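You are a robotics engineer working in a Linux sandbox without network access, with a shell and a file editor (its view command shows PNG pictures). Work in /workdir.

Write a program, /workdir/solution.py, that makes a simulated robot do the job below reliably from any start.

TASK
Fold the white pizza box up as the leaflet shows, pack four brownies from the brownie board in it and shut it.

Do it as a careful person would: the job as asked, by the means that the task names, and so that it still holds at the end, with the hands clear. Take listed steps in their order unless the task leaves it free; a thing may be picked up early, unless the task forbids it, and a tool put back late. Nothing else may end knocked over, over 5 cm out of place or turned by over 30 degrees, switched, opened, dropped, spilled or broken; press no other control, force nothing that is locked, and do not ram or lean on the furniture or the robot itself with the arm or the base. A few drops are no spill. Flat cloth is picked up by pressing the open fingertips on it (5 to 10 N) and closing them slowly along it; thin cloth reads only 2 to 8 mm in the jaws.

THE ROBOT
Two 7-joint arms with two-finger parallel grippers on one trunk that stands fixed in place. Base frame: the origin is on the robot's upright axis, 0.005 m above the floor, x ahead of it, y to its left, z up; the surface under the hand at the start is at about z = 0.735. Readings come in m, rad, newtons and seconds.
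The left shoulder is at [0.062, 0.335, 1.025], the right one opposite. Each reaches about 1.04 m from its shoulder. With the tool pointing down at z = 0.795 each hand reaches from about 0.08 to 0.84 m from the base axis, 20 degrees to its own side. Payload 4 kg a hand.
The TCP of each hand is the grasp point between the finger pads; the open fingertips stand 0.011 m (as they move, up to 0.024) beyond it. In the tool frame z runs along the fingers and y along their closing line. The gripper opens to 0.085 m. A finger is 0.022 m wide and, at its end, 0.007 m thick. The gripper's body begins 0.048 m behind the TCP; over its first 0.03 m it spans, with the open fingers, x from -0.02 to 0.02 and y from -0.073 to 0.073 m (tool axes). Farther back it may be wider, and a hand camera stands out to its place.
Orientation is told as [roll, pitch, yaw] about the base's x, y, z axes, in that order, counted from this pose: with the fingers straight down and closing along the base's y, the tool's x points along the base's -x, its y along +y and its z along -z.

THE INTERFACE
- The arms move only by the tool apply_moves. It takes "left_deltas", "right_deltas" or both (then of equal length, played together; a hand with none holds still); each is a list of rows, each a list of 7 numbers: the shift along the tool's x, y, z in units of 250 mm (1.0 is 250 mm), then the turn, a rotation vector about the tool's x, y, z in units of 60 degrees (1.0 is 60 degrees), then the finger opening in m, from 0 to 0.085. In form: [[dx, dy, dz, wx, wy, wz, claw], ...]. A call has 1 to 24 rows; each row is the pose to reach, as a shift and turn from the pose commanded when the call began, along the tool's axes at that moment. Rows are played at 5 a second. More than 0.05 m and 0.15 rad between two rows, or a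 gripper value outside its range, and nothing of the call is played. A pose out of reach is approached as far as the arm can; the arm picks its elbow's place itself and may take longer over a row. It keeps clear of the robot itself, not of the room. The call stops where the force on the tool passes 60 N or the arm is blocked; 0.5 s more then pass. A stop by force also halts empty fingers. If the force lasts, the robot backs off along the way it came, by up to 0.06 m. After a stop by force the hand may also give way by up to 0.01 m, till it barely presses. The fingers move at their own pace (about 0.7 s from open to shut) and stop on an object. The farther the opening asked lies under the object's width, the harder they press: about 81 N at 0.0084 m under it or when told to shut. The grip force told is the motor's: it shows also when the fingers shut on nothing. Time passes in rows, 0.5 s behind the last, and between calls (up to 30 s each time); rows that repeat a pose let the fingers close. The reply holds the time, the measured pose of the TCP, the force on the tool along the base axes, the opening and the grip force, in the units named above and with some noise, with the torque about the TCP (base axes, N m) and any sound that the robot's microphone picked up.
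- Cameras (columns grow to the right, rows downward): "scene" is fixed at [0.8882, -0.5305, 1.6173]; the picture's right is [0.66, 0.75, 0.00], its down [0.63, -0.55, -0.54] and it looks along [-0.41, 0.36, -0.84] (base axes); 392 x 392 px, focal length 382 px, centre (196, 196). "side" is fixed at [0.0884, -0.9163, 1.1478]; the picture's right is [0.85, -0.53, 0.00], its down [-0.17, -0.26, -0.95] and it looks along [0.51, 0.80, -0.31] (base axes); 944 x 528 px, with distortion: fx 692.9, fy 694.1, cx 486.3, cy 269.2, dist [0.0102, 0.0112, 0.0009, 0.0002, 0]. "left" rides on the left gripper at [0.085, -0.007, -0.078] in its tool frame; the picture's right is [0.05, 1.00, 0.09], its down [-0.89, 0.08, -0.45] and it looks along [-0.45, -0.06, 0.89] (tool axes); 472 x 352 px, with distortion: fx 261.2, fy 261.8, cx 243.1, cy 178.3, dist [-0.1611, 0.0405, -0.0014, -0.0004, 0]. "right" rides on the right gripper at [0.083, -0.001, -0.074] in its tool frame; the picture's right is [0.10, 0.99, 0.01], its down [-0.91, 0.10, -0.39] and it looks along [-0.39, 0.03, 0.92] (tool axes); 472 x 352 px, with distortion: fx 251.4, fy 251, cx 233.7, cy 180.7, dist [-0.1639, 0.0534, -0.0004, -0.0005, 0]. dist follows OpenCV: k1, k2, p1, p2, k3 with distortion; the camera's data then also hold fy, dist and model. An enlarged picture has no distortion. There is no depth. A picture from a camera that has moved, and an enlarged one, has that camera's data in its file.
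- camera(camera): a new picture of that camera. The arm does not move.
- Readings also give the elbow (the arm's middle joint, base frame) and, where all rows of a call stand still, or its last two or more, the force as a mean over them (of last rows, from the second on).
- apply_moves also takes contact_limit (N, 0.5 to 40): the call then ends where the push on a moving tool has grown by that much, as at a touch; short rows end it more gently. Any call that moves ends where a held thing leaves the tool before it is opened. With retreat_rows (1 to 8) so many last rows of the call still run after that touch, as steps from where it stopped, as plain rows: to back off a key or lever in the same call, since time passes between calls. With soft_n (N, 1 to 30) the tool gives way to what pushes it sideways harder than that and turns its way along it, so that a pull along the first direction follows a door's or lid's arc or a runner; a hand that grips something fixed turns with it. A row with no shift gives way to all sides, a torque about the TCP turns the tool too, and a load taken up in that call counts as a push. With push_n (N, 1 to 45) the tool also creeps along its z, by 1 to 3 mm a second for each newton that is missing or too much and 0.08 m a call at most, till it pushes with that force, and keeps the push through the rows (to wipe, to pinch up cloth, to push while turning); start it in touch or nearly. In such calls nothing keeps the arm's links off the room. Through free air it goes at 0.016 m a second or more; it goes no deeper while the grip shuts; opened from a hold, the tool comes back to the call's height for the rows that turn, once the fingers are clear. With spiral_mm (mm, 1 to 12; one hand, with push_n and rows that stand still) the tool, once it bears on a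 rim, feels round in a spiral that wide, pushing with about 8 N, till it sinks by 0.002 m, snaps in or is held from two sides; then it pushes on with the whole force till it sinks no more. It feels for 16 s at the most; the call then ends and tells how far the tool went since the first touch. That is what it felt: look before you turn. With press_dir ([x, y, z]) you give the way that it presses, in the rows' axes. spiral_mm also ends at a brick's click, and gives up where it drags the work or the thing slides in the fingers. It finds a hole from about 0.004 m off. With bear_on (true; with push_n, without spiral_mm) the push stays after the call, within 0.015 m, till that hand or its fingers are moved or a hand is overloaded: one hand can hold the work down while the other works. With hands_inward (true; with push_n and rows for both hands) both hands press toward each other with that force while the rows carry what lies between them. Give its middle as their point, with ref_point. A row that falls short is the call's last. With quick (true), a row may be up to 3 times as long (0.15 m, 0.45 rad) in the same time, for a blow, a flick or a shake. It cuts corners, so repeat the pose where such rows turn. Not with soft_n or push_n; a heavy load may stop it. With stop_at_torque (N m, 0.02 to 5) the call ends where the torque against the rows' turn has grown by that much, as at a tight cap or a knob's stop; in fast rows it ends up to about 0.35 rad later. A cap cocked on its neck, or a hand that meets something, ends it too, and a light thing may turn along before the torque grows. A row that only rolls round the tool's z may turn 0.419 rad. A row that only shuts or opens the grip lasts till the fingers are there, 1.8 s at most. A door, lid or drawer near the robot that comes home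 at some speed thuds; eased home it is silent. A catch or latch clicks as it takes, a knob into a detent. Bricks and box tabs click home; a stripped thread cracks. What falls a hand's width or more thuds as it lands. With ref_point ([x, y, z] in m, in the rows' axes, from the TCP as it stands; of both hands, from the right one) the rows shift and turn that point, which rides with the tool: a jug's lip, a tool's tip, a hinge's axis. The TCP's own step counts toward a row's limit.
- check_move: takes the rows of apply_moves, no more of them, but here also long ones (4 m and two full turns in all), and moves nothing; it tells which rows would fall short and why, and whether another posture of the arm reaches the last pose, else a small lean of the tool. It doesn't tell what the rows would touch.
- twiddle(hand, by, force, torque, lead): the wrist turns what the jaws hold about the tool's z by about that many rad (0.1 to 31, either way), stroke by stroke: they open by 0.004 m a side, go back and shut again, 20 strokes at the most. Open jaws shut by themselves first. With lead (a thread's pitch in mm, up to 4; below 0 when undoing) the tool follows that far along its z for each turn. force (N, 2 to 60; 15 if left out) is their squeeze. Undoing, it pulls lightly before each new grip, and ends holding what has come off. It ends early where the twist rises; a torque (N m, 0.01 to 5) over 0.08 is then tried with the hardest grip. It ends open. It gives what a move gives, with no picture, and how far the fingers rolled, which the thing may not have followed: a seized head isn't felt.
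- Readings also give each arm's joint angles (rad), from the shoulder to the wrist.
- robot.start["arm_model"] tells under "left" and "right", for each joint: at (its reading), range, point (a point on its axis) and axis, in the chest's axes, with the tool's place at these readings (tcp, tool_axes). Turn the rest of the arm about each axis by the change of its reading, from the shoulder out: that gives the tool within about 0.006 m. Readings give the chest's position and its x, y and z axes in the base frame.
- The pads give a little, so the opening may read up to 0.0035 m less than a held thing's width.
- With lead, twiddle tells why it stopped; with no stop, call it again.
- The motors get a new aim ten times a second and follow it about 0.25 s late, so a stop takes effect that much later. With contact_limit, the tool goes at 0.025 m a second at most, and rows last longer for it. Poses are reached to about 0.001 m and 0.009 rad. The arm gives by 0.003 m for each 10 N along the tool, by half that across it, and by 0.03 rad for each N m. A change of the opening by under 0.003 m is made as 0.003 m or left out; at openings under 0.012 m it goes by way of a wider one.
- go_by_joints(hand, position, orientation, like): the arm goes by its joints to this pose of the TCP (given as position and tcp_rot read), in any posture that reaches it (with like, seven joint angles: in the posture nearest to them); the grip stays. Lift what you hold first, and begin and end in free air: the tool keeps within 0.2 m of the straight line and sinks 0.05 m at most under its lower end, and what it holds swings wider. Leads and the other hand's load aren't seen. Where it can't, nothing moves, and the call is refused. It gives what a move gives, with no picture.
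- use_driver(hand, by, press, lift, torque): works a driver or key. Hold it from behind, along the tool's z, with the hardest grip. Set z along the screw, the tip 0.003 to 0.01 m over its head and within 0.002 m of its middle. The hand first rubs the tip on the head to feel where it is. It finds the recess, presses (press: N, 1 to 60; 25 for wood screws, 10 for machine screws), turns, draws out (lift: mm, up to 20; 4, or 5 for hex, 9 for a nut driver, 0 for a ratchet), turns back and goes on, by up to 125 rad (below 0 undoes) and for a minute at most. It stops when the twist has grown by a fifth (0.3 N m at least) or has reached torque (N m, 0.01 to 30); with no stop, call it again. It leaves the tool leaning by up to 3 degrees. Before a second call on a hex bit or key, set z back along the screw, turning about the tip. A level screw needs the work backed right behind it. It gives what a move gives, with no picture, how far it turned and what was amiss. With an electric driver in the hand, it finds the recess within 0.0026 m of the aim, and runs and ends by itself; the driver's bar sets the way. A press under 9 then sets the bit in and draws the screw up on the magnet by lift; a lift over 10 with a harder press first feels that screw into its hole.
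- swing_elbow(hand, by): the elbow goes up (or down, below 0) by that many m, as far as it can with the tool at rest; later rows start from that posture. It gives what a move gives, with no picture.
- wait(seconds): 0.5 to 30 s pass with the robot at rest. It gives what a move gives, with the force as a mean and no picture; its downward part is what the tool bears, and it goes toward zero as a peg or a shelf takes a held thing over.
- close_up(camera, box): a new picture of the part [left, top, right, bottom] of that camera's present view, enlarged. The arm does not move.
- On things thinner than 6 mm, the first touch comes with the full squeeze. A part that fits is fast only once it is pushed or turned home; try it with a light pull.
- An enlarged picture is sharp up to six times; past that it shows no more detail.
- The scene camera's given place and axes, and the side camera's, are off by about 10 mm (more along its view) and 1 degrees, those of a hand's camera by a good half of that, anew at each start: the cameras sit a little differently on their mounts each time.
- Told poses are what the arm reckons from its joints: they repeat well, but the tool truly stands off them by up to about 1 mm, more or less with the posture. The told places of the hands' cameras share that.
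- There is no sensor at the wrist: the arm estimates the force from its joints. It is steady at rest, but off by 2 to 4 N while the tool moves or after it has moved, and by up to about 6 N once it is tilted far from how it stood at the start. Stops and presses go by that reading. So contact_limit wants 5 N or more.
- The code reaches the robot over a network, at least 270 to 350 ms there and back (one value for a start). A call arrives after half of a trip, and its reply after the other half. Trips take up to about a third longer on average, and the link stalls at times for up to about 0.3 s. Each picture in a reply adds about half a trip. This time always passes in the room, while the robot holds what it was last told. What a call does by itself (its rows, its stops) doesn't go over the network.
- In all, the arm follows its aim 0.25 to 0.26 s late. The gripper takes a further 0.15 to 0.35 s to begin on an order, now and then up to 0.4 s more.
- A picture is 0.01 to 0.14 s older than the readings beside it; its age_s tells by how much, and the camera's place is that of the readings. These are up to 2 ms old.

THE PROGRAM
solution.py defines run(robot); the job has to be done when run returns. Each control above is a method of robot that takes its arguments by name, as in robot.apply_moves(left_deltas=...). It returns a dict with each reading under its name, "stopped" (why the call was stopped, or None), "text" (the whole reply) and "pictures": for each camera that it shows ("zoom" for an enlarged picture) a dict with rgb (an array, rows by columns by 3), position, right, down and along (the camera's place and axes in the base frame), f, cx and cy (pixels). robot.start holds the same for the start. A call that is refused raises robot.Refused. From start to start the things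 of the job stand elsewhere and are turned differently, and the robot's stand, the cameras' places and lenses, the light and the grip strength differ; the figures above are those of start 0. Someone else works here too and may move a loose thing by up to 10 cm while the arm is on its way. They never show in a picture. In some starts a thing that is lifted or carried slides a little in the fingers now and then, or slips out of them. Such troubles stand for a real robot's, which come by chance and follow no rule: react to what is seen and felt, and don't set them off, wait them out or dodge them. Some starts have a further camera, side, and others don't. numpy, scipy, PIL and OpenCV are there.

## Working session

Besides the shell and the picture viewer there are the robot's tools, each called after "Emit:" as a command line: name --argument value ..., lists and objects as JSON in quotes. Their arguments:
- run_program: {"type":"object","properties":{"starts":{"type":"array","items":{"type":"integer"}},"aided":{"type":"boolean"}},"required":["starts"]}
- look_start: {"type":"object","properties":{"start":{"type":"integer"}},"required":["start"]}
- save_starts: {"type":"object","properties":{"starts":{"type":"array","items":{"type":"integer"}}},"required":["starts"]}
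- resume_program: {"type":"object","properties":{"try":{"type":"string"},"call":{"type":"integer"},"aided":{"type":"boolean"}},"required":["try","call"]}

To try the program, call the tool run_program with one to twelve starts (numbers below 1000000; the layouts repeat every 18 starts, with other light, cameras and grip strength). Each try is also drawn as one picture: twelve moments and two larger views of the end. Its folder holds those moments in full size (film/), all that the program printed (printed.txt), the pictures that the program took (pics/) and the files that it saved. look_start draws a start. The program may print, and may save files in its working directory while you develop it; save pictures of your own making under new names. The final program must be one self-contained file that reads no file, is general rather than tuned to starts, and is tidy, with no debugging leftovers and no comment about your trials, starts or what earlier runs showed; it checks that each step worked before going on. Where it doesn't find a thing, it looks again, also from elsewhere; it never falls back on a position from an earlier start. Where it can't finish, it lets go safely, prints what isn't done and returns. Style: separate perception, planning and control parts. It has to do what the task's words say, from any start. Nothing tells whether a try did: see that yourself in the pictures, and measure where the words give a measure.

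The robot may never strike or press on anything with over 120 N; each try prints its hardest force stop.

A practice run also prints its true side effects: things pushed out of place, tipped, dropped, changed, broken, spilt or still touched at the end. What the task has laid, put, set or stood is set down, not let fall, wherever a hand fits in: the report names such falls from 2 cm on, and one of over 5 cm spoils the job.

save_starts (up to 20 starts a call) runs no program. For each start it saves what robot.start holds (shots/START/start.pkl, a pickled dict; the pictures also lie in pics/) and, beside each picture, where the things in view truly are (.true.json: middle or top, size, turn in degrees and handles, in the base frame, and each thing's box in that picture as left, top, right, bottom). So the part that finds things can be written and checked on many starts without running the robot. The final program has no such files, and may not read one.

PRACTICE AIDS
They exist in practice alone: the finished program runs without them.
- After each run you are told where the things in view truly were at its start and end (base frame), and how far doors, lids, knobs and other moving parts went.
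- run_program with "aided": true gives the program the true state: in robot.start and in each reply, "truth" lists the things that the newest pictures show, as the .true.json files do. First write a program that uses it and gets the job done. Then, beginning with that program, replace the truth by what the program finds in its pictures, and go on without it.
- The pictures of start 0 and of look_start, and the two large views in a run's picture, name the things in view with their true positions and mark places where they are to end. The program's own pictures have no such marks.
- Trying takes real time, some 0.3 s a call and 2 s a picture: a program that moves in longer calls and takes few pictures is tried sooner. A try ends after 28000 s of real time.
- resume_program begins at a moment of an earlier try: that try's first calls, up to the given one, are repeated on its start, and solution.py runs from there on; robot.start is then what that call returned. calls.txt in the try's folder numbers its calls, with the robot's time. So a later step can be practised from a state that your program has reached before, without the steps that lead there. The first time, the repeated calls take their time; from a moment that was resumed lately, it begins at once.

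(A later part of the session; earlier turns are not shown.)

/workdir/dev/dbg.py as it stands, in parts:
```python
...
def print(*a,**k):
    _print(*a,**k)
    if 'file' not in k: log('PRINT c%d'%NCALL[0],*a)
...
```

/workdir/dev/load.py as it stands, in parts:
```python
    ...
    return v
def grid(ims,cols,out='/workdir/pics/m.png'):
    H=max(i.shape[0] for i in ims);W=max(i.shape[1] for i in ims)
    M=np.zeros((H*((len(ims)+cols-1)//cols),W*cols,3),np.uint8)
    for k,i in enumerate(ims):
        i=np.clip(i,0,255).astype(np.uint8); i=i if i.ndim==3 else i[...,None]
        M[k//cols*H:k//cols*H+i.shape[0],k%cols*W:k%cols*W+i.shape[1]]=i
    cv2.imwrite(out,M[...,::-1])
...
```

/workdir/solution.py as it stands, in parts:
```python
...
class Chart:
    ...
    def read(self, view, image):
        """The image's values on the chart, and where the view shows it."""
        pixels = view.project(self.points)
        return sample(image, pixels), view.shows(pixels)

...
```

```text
truly, at the start (base frame, m): white pizza box middle [0.596, 0.148, 0.742], turned -106.0 degrees; brownie middle [0.547, -0.199, 0.765], turned -112.0 degrees; white pizza box inside top [0.598, 0.147, 0.743], turned -106.0 degrees; brownie middle [0.508, -0.282, 0.765], turned -115.0 degrees; brownie middle [0.492, -0.153, 0.765], turned 117.0 degrees; brownie middle [0.406, -0.209, 0.765], turned 57.0 degrees; white pizza box front wall middle [0.501, 0.174, 0.742], turned to -0.0 degrees (shut 90.0, open 0.0); white pizza box wall top middle [0.477, 0.181, 0.742], turned to -0.0 degrees (shut 90.0, open 0.0); brownie board middle [0.494, -0.2, 0.746], turned -39.0 degrees; white pizza box inner wall middle [0.454, 0.188, 0.742], turned to 0.0 degrees (shut 90.0, open 0.0); white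 pizza box left front ear middle [0.529, 0.279, 0.742], turned to -0.0 degrees (shut 90.0, open 0.0); white pizza box right front ear middle [0.47, 0.071, 0.742], turned to -0.0 degrees (shut 90.0, open 0.0); white pizza box left side middle [0.625, 0.252, 0.742], turned to 0.0 degrees (shut 90.0, open 0.0); white pizza box right side middle [0.567, 0.044, 0.742], turned to 0.0 degrees (shut 90.0, open 0.0); white pizza box back wall middle [0.691, 0.121, 0.742], turned to -0.0 degrees (shut 90.0, open 0.0); white pizza box left back ear middle [0.719, 0.225, 0.742], turned to 0.0 degrees (shut 90.0, open 0.0)
truly, at the end (base frame, m): white pizza box middle [0.481, 0.195, 0.742], turned -20.0 degrees; brownie middle [0.461, 0.239, 0.756], turned 70.0 degrees; white pizza box inside top [0.482, 0.196, 0.743], turned -20.0 degrees; brownie middle [0.528, 0.216, 0.756], turned 70.0 degrees; brownie middle [0.441, 0.183, 0.756], turned -110.0 degrees; brownie middle [0.506, 0.159, 0.756], turned -110.0 degrees; brownie board middle [0.494, -0.2, 0.746], turned -39.0 degrees; white pizza box left back ear middle [0.447, 0.285, 0.763], turned to 89.5 degrees (shut 90.0, open 0.0); white pizza box back wall middle [0.507, 0.268, 0.764], turned to 87.3 degrees (shut 90.0, open 0.0); white pizza box lid middle [0.483, 0.201, 0.782], turned to 95.4 degrees (shut 90.0, open 0.0); white pizza box right back ear middle [0.564, 0.243, 0.763], turned to 89.5 degrees (shut 90.0, open 0.0); white pizza box left lid wing middle [0.405, 0.227, 0.765], turned to 89.0 degrees (shut 90.0, open 0.0); white pizza box left side middle [0.4, 0.224, 0.764], turned to 89.6 degrees (shut 90.0, open 0.0); white pizza box right lid wing middle [0.56, 0.172, 0.765], turned to 88.7 degrees (shut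 90.0, open 0.0); white pizza box right side middle [0.563, 0.165, 0.764], turned to 89.6 degrees (shut 90.0, open 0.0); white pizza box wall top middle [0.456, 0.125, 0.785], turned to 85.6 degrees (shut 90.0, open 0.0)
truly, parts that move: white pizza box front wall turns from 90 (shut) to 0 (open) degrees: -0 at the start, -0 to 92.8 on the way, 89.3 at the end; white pizza box wall top turns from 90 (shut) to 0 (open) degrees: -0 at the start, -0 to 89.9 on the way, 85.6 at the end; white pizza box inner wall turns from 90 (shut) to 0 (open) degrees: 0 at the start, 0 to 117 on the way, 93.4 at the end; white pizza box left front ear turns from 90 (shut) to 0 (open) degrees: -0 at the start, -12.8 to 143.8 on the way, 89.5 at the end; white pizza box right front ear turns from 90 (shut) to 0 (open) degrees: -0 at the start, -13.9 to 143.7 on the way, 89.5 at the end; white pizza box left side turns from 90 (shut) to 0 (open) degrees: 0 at the start, 0 to 140.5 on the way, 89.6 at the end; white pizza box right side turns from 90 (shut) to 0 (open) degrees: 0 at the start, 0 to 141 on the way, 89.6 at the end; white pizza box back wall turns from 90 (shut) to 0 (open) degrees: -0 at the start, -0.2 to 90.2 on the way, 87.3 at the end
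The box is folded, packed and shut.

start 164: the program ran to its end; ended at 918 s after 418 calls; force stops 0; side effects: none; picture: runs/187_start164/film.png
truly, at the start (base frame, m): white pizza box middle [0.477, 0.198, 0.736], turned -92.0 degrees; brownie middle [0.445, -0.04, 0.761], turned -142.0 degrees; white pizza box inside top [0.479, 0.198, 0.737], turned -92.0 degrees; brownie middle [0.418, -0.147, 0.761], turned 60.0 degrees; brownie middle [0.503, -0.207, 0.761], turned -26.0 degrees; brownie middle [0.539, -0.077, 0.761], turned -102.0 degrees; white pizza box front wall middle [0.379, 0.202, 0.736], turned to -0.0 degrees (shut 90.0, open 0.0); white pizza box wall top middle [0.354, 0.203, 0.736], turned to -0.0 degrees (shut 90.0, open 0.0); white pizza box inner wall middle [0.329, 0.204, 0.736], turned to 0.0 degrees (shut 90.0, open 0.0); white pizza box right front ear middle [0.372, 0.094, 0.736], turned to -0.0 degrees (shut 90.0, open 0.0); white pizza box right side middle [0.473, 0.09, 0.736], turned to 0.0 degrees (shut 90.0, open 0.0); brownie board middle [0.472, -0.126, 0.741], turned 67.0 degrees; white pizza box left front ear middle [0.381, 0.31, 0.736], turned to -0.0 degrees (shut 90.0, open 0.0); white pizza box left side middle [0.481, 0.306, 0.736], turned to 0.0 degrees (shut 90.0, open 0.0); white pizza box back wall middle [0.575, 0.194, 0.736], turned to -0.0 degrees (shut 90.0, open 0.0); white pizza box right back ear middle [0.57, 0.086, 0.736], turned to 0.0 degrees (shut 90.0, open 0.0)
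truly, at the end (base frame, m): white pizza box middle [0.461, 0.182, 0.736], turned -31.0 degrees; brownie middle [0.451, 0.231, 0.751], turned -121.0 degrees; white pizza box inside top [0.462, 0.184, 0.737], turned -31.0 degrees; brownie middle [0.511, 0.196, 0.751], turned -121.0 degrees; brownie middle [0.42, 0.181, 0.751], turned 59.0 degrees; brownie middle [0.479, 0.144, 0.751], turned -31.0 degrees; white pizza box left back ear middle [0.445, 0.277, 0.758], turned to 89.4 degrees (shut 90.0, open 0.0); white pizza box back wall middle [0.501, 0.249, 0.758], turned to 87.3 degrees (shut 90.0, open 0.0); brownie board middle [0.472, -0.126, 0.741], turned 67.0 degrees; white pizza box lid middle [0.465, 0.188, 0.776], turned to 95.2 degrees (shut 90.0, open 0.0); white pizza box left lid wing middle [0.394, 0.228, 0.76], turned to 92.4 degrees (shut 90.0, open 0.0); white pizza box left side middle [0.387, 0.226, 0.758], turned to 89.6 degrees (shut 90.0, open 0.0); white pizza box right back ear middle [0.552, 0.214, 0.758], turned to 89.4 degrees (shut 90.0, open 0.0); box leaflet middle [0.759, -0.16, 0.867], turned -87.0 degrees; white pizza box right lid wing middle [0.534, 0.145, 0.76], turned to 92.1 degrees (shut 90.0, open 0.0); white pizza box wall top middle [0.424, 0.119, 0.779], turned to 90.2 degrees (shut 90.0, open 0.0)
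truly, parts that move: white pizza box front wall turns from 90 (shut) to 0 (open) degrees: -0 at the start, -0 to 91.9 on the way, 89.3 at the end; white pizza box wall top turns from 90 (shut) to 0 (open) degrees: -0 at the start, -0 to 98.3 on the way, 90.2 at the end; white pizza box inner wall turns from 90 (shut) to 0 (open) degrees: 0 at the start, 0 to 107.4 on the way, 88.8 at the end; white pizza box right front ear turns from 90 (shut) to 0 (open) degrees: -0 at the start, -5.1 to 140.6 on the way, 89.5 at the end; white pizza box right side turns from 90 (shut) to 0 (open) degrees: 0 at the start, 0 to 136.8 on the way, 89.6 at the end; white pizza box left front ear turns from 90 (shut) to 0 (open) degrees: -0 at the start, -3.2 to 141.7 on the way, 89.5 at the end; white pizza box left side turns from 90 (shut) to 0 (open) degrees: 0 at the start, 0 to 135.9 on the way, 89.6 at the end; white pizza box back wall turns from 90 (shut) to 0 (open) degrees: -0 at the start, -0.1 to 90.4 on the way, 87.3 at the end
The box is folded, packed and shut.

start 165: the program ran to its end; ended at 947 s after 432 calls; force stops 0; side effects: none; picture: runs/187_start165/film.png
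truly, at the start (base frame, m): white pizza box middle [0.438, 0.161, 0.736], turned -123.0 degrees; brownie middle [0.463, -0.33, 0.759], turned -173.0 degrees; white pizza box inside top [0.44, 0.16, 0.738], turned -123.0 degrees; brownie middle [0.361, -0.271, 0.759], turned 143.0 degrees; brownie middle [0.448, -0.215, 0.759], turned 20.0 degrees; brownie middle [0.513, -0.262, 0.759], turned 167.0 degrees; brownie board middle [0.46, -0.28, 0.741], turned 135.0 degrees; box leaflet middle [0.815, -0.352, 0.868], turned -77.0 degrees; white pizza box back wall middle [0.521, 0.108, 0.736], turned to -0.0 degrees (shut 90.0, open 0.0); white pizza box right side middle [0.38, 0.07, 0.736], turned to 0.0 degrees (shut 90.0, open 0.0); white pizza box right back ear middle [0.463, 0.018, 0.736], turned to 0.0 degrees (shut 90.0, open 0.0); white pizza box front wall middle [0.356, 0.214, 0.736], turned to -0.0 degrees (shut 90.0, open 0.0); white pizza box right front ear middle [0.296, 0.124, 0.736], turned to -0.0 degrees (shut 90.0, open 0.0); white pizza box lid middle [0.6, 0.058, 0.736], turned to 0.0 degrees (shut 90.0, open 0.0); white pizza box left side middle [0.497, 0.252, 0.736], turned to 0.0 degrees (shut 90.0, open 0.0); white pizza box right lid wing middle [0.549, -0.026, 0.736], turned to 0.0 degrees (shut 90.0, open 0.0)
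truly, at the end (base frame, m): white pizza box middle [0.461, 0.192, 0.736], turned -30.0 degrees; brownie middle [0.448, 0.24, 0.75], turned 150.0 degrees; white pizza box inside top [0.462, 0.194, 0.738], turned -30.0 degrees; brownie middle [0.509, 0.205, 0.75], turned 60.0 degrees; brownie middle [0.418, 0.188, 0.75], turned 150.0 degrees; brownie middle [0.479, 0.154, 0.75], turned 150.0 degrees; brownie board middle [0.46, -0.28, 0.741], turned 135.0 degrees; white pizza box left back ear middle [0.444, 0.287, 0.758], turned to 89.4 degrees (shut 90.0, open 0.0); white pizza box back wall middle [0.5, 0.259, 0.758], turned to 88.0 degrees (shut 90.0, open 0.0); white pizza box lid middle [0.464, 0.198, 0.776], turned to 94.7 degrees (shut 90.0, open 0.0); white pizza box left lid wing middle [0.392, 0.237, 0.76], turned to 90.4 degrees (shut 90.0, open 0.0); white pizza box left side middle [0.386, 0.235, 0.758], turned to 89.5 degrees (shut 90.0, open 0.0); white pizza box right back ear middle [0.552, 0.225, 0.758], turned to 89.5 degrees (shut 90.0, open 0.0); white pizza box right lid wing middle [0.534, 0.155, 0.76], turned to 90.4 degrees (shut 90.0, open 0.0); white pizza box wall top middle [0.425, 0.129, 0.779], turned to 90.7 degrees (shut 90.0, open 0.0); white pizza box right side middle [0.536, 0.149, 0.758], turned to 90.2 degrees (shut 90.0, open 0.0)
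truly, parts that move: white pizza box back wall turns from 90 (shut) to 0 (open) degrees: -0 at the start, -0.1 to 89.8 on the way, 88 at the end; white pizza box right side turns from 90 (shut) to 0 (open) degrees: 0 at the start, 0 to 139.6 on the way, 90.2 at the end; white pizza box right back ear turns from 90 (shut) to 0 (open) degrees: 0 at the start, -11 to 172 on the way, 89.5 at the end; white pizza box front wall turns from 90 (shut) to 0 (open) degrees: -0 at the start, -0 to 92 on the way, 89.3 at the end; white pizza box right front ear turns from 90 (shut) to 0 (open) degrees: -0 at the start, -11 to 143.1 on the way, 89.5 at the end; white pizza box lid turns from 90 (shut) to 0 (open) degrees: 0 at the start, 0 to 94.7 on the way, 94.7 at the end; white pizza box left side turns from 90 (shut) to 0 (open) degrees: 0 at the start, 0 to 139.7 on the way, 89.5 at the end; white pizza box right lid wing turns from 90 (shut) to 0 (open) degrees: 0 at the start, 0 to 172 on the way, 90.4 at the end
The box is folded, packed and shut.

start 166: the program ran to its end; ended at 921 s after 424 calls; force stops 0; side effects: none; picture: runs/187_start166/film.png
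truly, at the start (base frame, m): white pizza box middle [0.48, 0.111, 0.742], turned -115.0 degrees; brownie middle [0.436, -0.258, 0.766], turned 90.0 degrees; white pizza box inside top [0.481, 0.11, 0.744], turned -115.0 degrees; brownie middle [0.517, -0.233, 0.766], turned 20.0 degrees; brownie middle [0.548, -0.327, 0.766], turned 18.0 degrees; brownie middle [0.45, -0.334, 0.766], turned 149.0 degrees; brownie board middle [0.492, -0.274, 0.747], turned 10.0 degrees; white pizza box front wall middle [0.391, 0.153, 0.742], turned to -0.0 degrees (shut 90.0, open 0.0); white pizza box right side middle [0.434, 0.013, 0.742], turned to 0.0 degrees (shut 90.0, open 0.0); box leaflet middle [0.782, -0.345, 0.874], turned -86.0 degrees; white pizza box wall top middle [0.369, 0.164, 0.742], turned to -0.0 degrees (shut 90.0, open 0.0); white pizza box right front ear middle [0.343, 0.056, 0.742], turned to -0.0 degrees (shut 90.0, open 0.0); white pizza box back wall middle [0.569, 0.069, 0.742], turned to -0.0 degrees (shut 90.0, open 0.0); white pizza box inner wall middle [0.346, 0.174, 0.742], turned to 0.0 degrees (shut 90.0, open 0.0); white pizza box left side middle [0.526, 0.209, 0.742], turned to 0.0 degrees (shut 90.0, open 0.0); white pizza box right back ear middle [0.522, -0.029, 0.742], turned to 0.0 degrees (shut 90.0, open 0.0)
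truly, at the end (base frame, m): white pizza box middle [0.454, 0.173, 0.742], turned -30.0 degrees; brownie middle [0.442, 0.221, 0.757], turned 60.0 degrees; white pizza box inside top [0.455, 0.174, 0.744], turned -30.0 degrees; brownie middle [0.502, 0.186, 0.757], turned 60.0 degrees; brownie middle [0.412, 0.17, 0.757], turned 150.0 degrees; brownie middle [0.471, 0.134, 0.757], turned 60.0 degrees; brownie board middle [0.492, -0.274, 0.747], turned 10.0 degrees; white pizza box left back ear middle [0.437, 0.268, 0.764], turned to 89.4 degrees (shut 90.0, open 0.0); white pizza box back wall middle [0.493, 0.24, 0.764], turned to 87.9 degrees (shut 90.0, open 0.0); white pizza box lid middle [0.457, 0.178, 0.782], turned to 94.4 degrees (shut 90.0, open 0.0); white pizza box left lid wing middle [0.386, 0.218, 0.766], turned to 90.2 degrees (shut 90.0, open 0.0); white pizza box right back ear middle [0.545, 0.205, 0.764], turned to 89.4 degrees (shut 90.0, open 0.0); white pizza box left side middle [0.379, 0.216, 0.764], turned to 89.5 degrees (shut 90.0, open 0.0); box leaflet middle [0.782, -0.345, 0.874], turned -86.0 degrees; white pizza box right lid wing middle [0.526, 0.136, 0.766], turned to 93.4 degrees (shut 90.0, open 0.0); white pizza box right side middle [0.529, 0.129, 0.764], turned to 89.5 degrees (shut 90.0, open 0.0)
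truly, parts that move: white pizza box front wall turns from 90 (shut) to 0 (open) degrees: -0 at the start, -0 to 91.7 on the way, 89.3 at the end; white pizza box right side turns from 90 (shut) to 0 (open) degrees: 0 at the start, 0 to 139.9 on the way, 89.5 at the end; white pizza box wall top turns from 90 (shut) to 0 (open) degrees: -0 at the start, -0 to 98.2 on the way, 88.1 at the end; white pizza box right front ear turns from 90 (shut) to 0 (open) degrees: -0 at the start, -11.6 to 140.8 on the way, 89.5 at the end; white pizza box back wall turns from 90 (shut) to 0 (open) degrees: -0 at the start, -0.2 to 88.4 on the way, 87.9 at the end; white pizza box inner wall turns from 90 (shut) to 0 (open) degrees: 0 at the start, 0 to 112.7 on the way, 90.9 at the end; white pizza box left side turns from 90 (shut) to 0 (open) degrees: 0 at the start, 0 to 138.3 on the way, 89.5 at the end; white pizza box right back ear turns from 90 (shut) to 0 (open) degrees: 0 at the start, -11.6 to 171.8 on the way, 89.4 at the end
The box is folded, packed and shut.
```

```bash
cd /workdir; cp solution.py dev/final_187.py; ls runs/187_start155/film | tail -4; python3 - <<'E'
import cv2,glob,numpy as np,ast,re
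ims=[]
for s in range(155,167):
    f=cv2.imread('runs/187_start%d/film.png'%s)[400:600,1020:1220]
    f=cv2.resize(f,(340,340),interpolation=cv2.INTER_CUBIC); cv2.putText(f,str(s),(4,332),0,0.6,(0,255,0),2); ims.append(f)
cv2.imwrite('pics/m.png',np.vstack([np.hstack(ims[k:k+4]) for k in (0,4,8)]))
src=open('solution.py').read(); t=ast.parse(src)
names=[n.name for n in ast.walk(t) if isinstance(n,(ast.FunctionDef,ast.ClassDef))]
names+=[x.id for n in t.body if isinstance(n,ast.Assign) for g in n.targets for x in ast.walk(g) if isinstance(x,ast.Name)]
names+=[(a.asname or a.name) for n in t.body if isinstance(n,(ast.Import,ast.ImportFrom)) for a in n.names]
print('unused:',[n for n in set(names) if len(re.findall(r'\b%s\b'%n,src))<2 and not n.startswith('__')])
print('suspect:',re.findall(r'.*(?:truth|\bopen\(|pickle|imwrite|imread|debug|trial|TODO).*',src))
print(len(src.splitlines()),'lines')
E
head -24 solution.py; grep -n "^# ---" solution.py
```

```text
08_535s.png
09_662s.png
10_868s.png
11_923s.png
unused: ['run']
suspect: []
1920 lines
"""Fold the pizza box as the leaflet shows, pack four brownies in it and shut it.

Lengths are in mm and angles in degrees. The box's frame lies on the table under the
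middle of its floor, with y toward the lid, x toward the right side wall and z up.
"""
import contextlib
import copy
import itertools
import re
from collections import namedtuple
from functools import partial

import cv2
import numpy as np
from scipy import ndimage
from scipy.optimize import least_squares
from scipy.spatial.distance import cdist
from scipy.spatial.transform import Rotation

# ------------------------------------------------------------------------- geometry

HANDS = ("left", "right")
OTHER = {"left": "right", "right": "left"}
BOTH = (-1, 1)
20:# ------------------------------------------------------------------------- geometry
182:# ----------------------------------------------------------------------- perception
716:# ------------------------------------------------------------------------- planning
1335:# -------------------------------------------------------------------------- control
1469:# -------------------------------------------------------------------------- the job
```

View /workdir/pics/m.png

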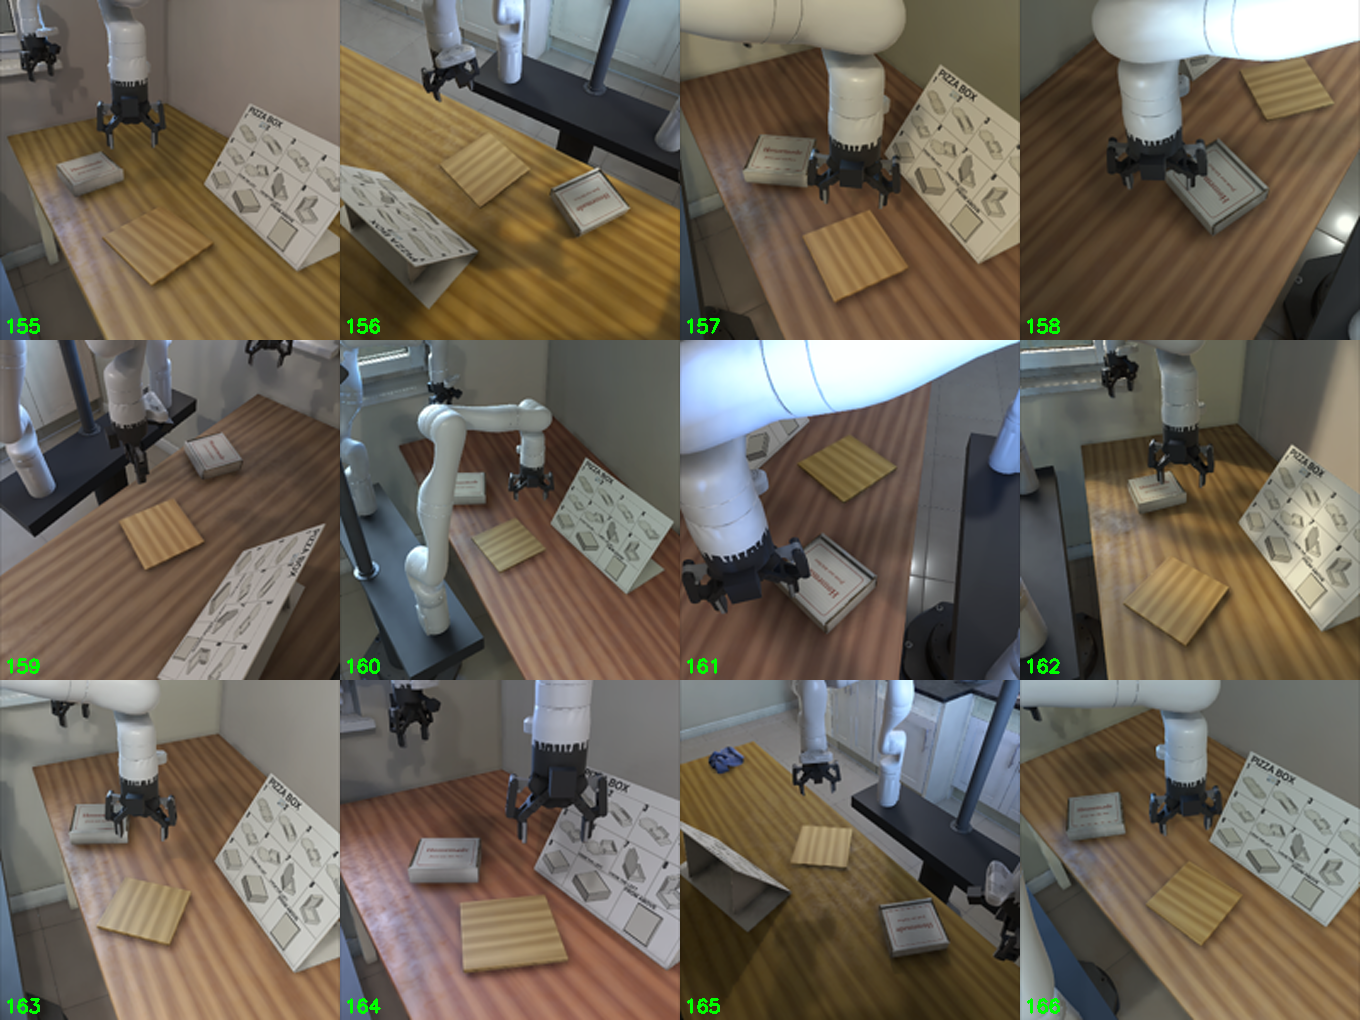

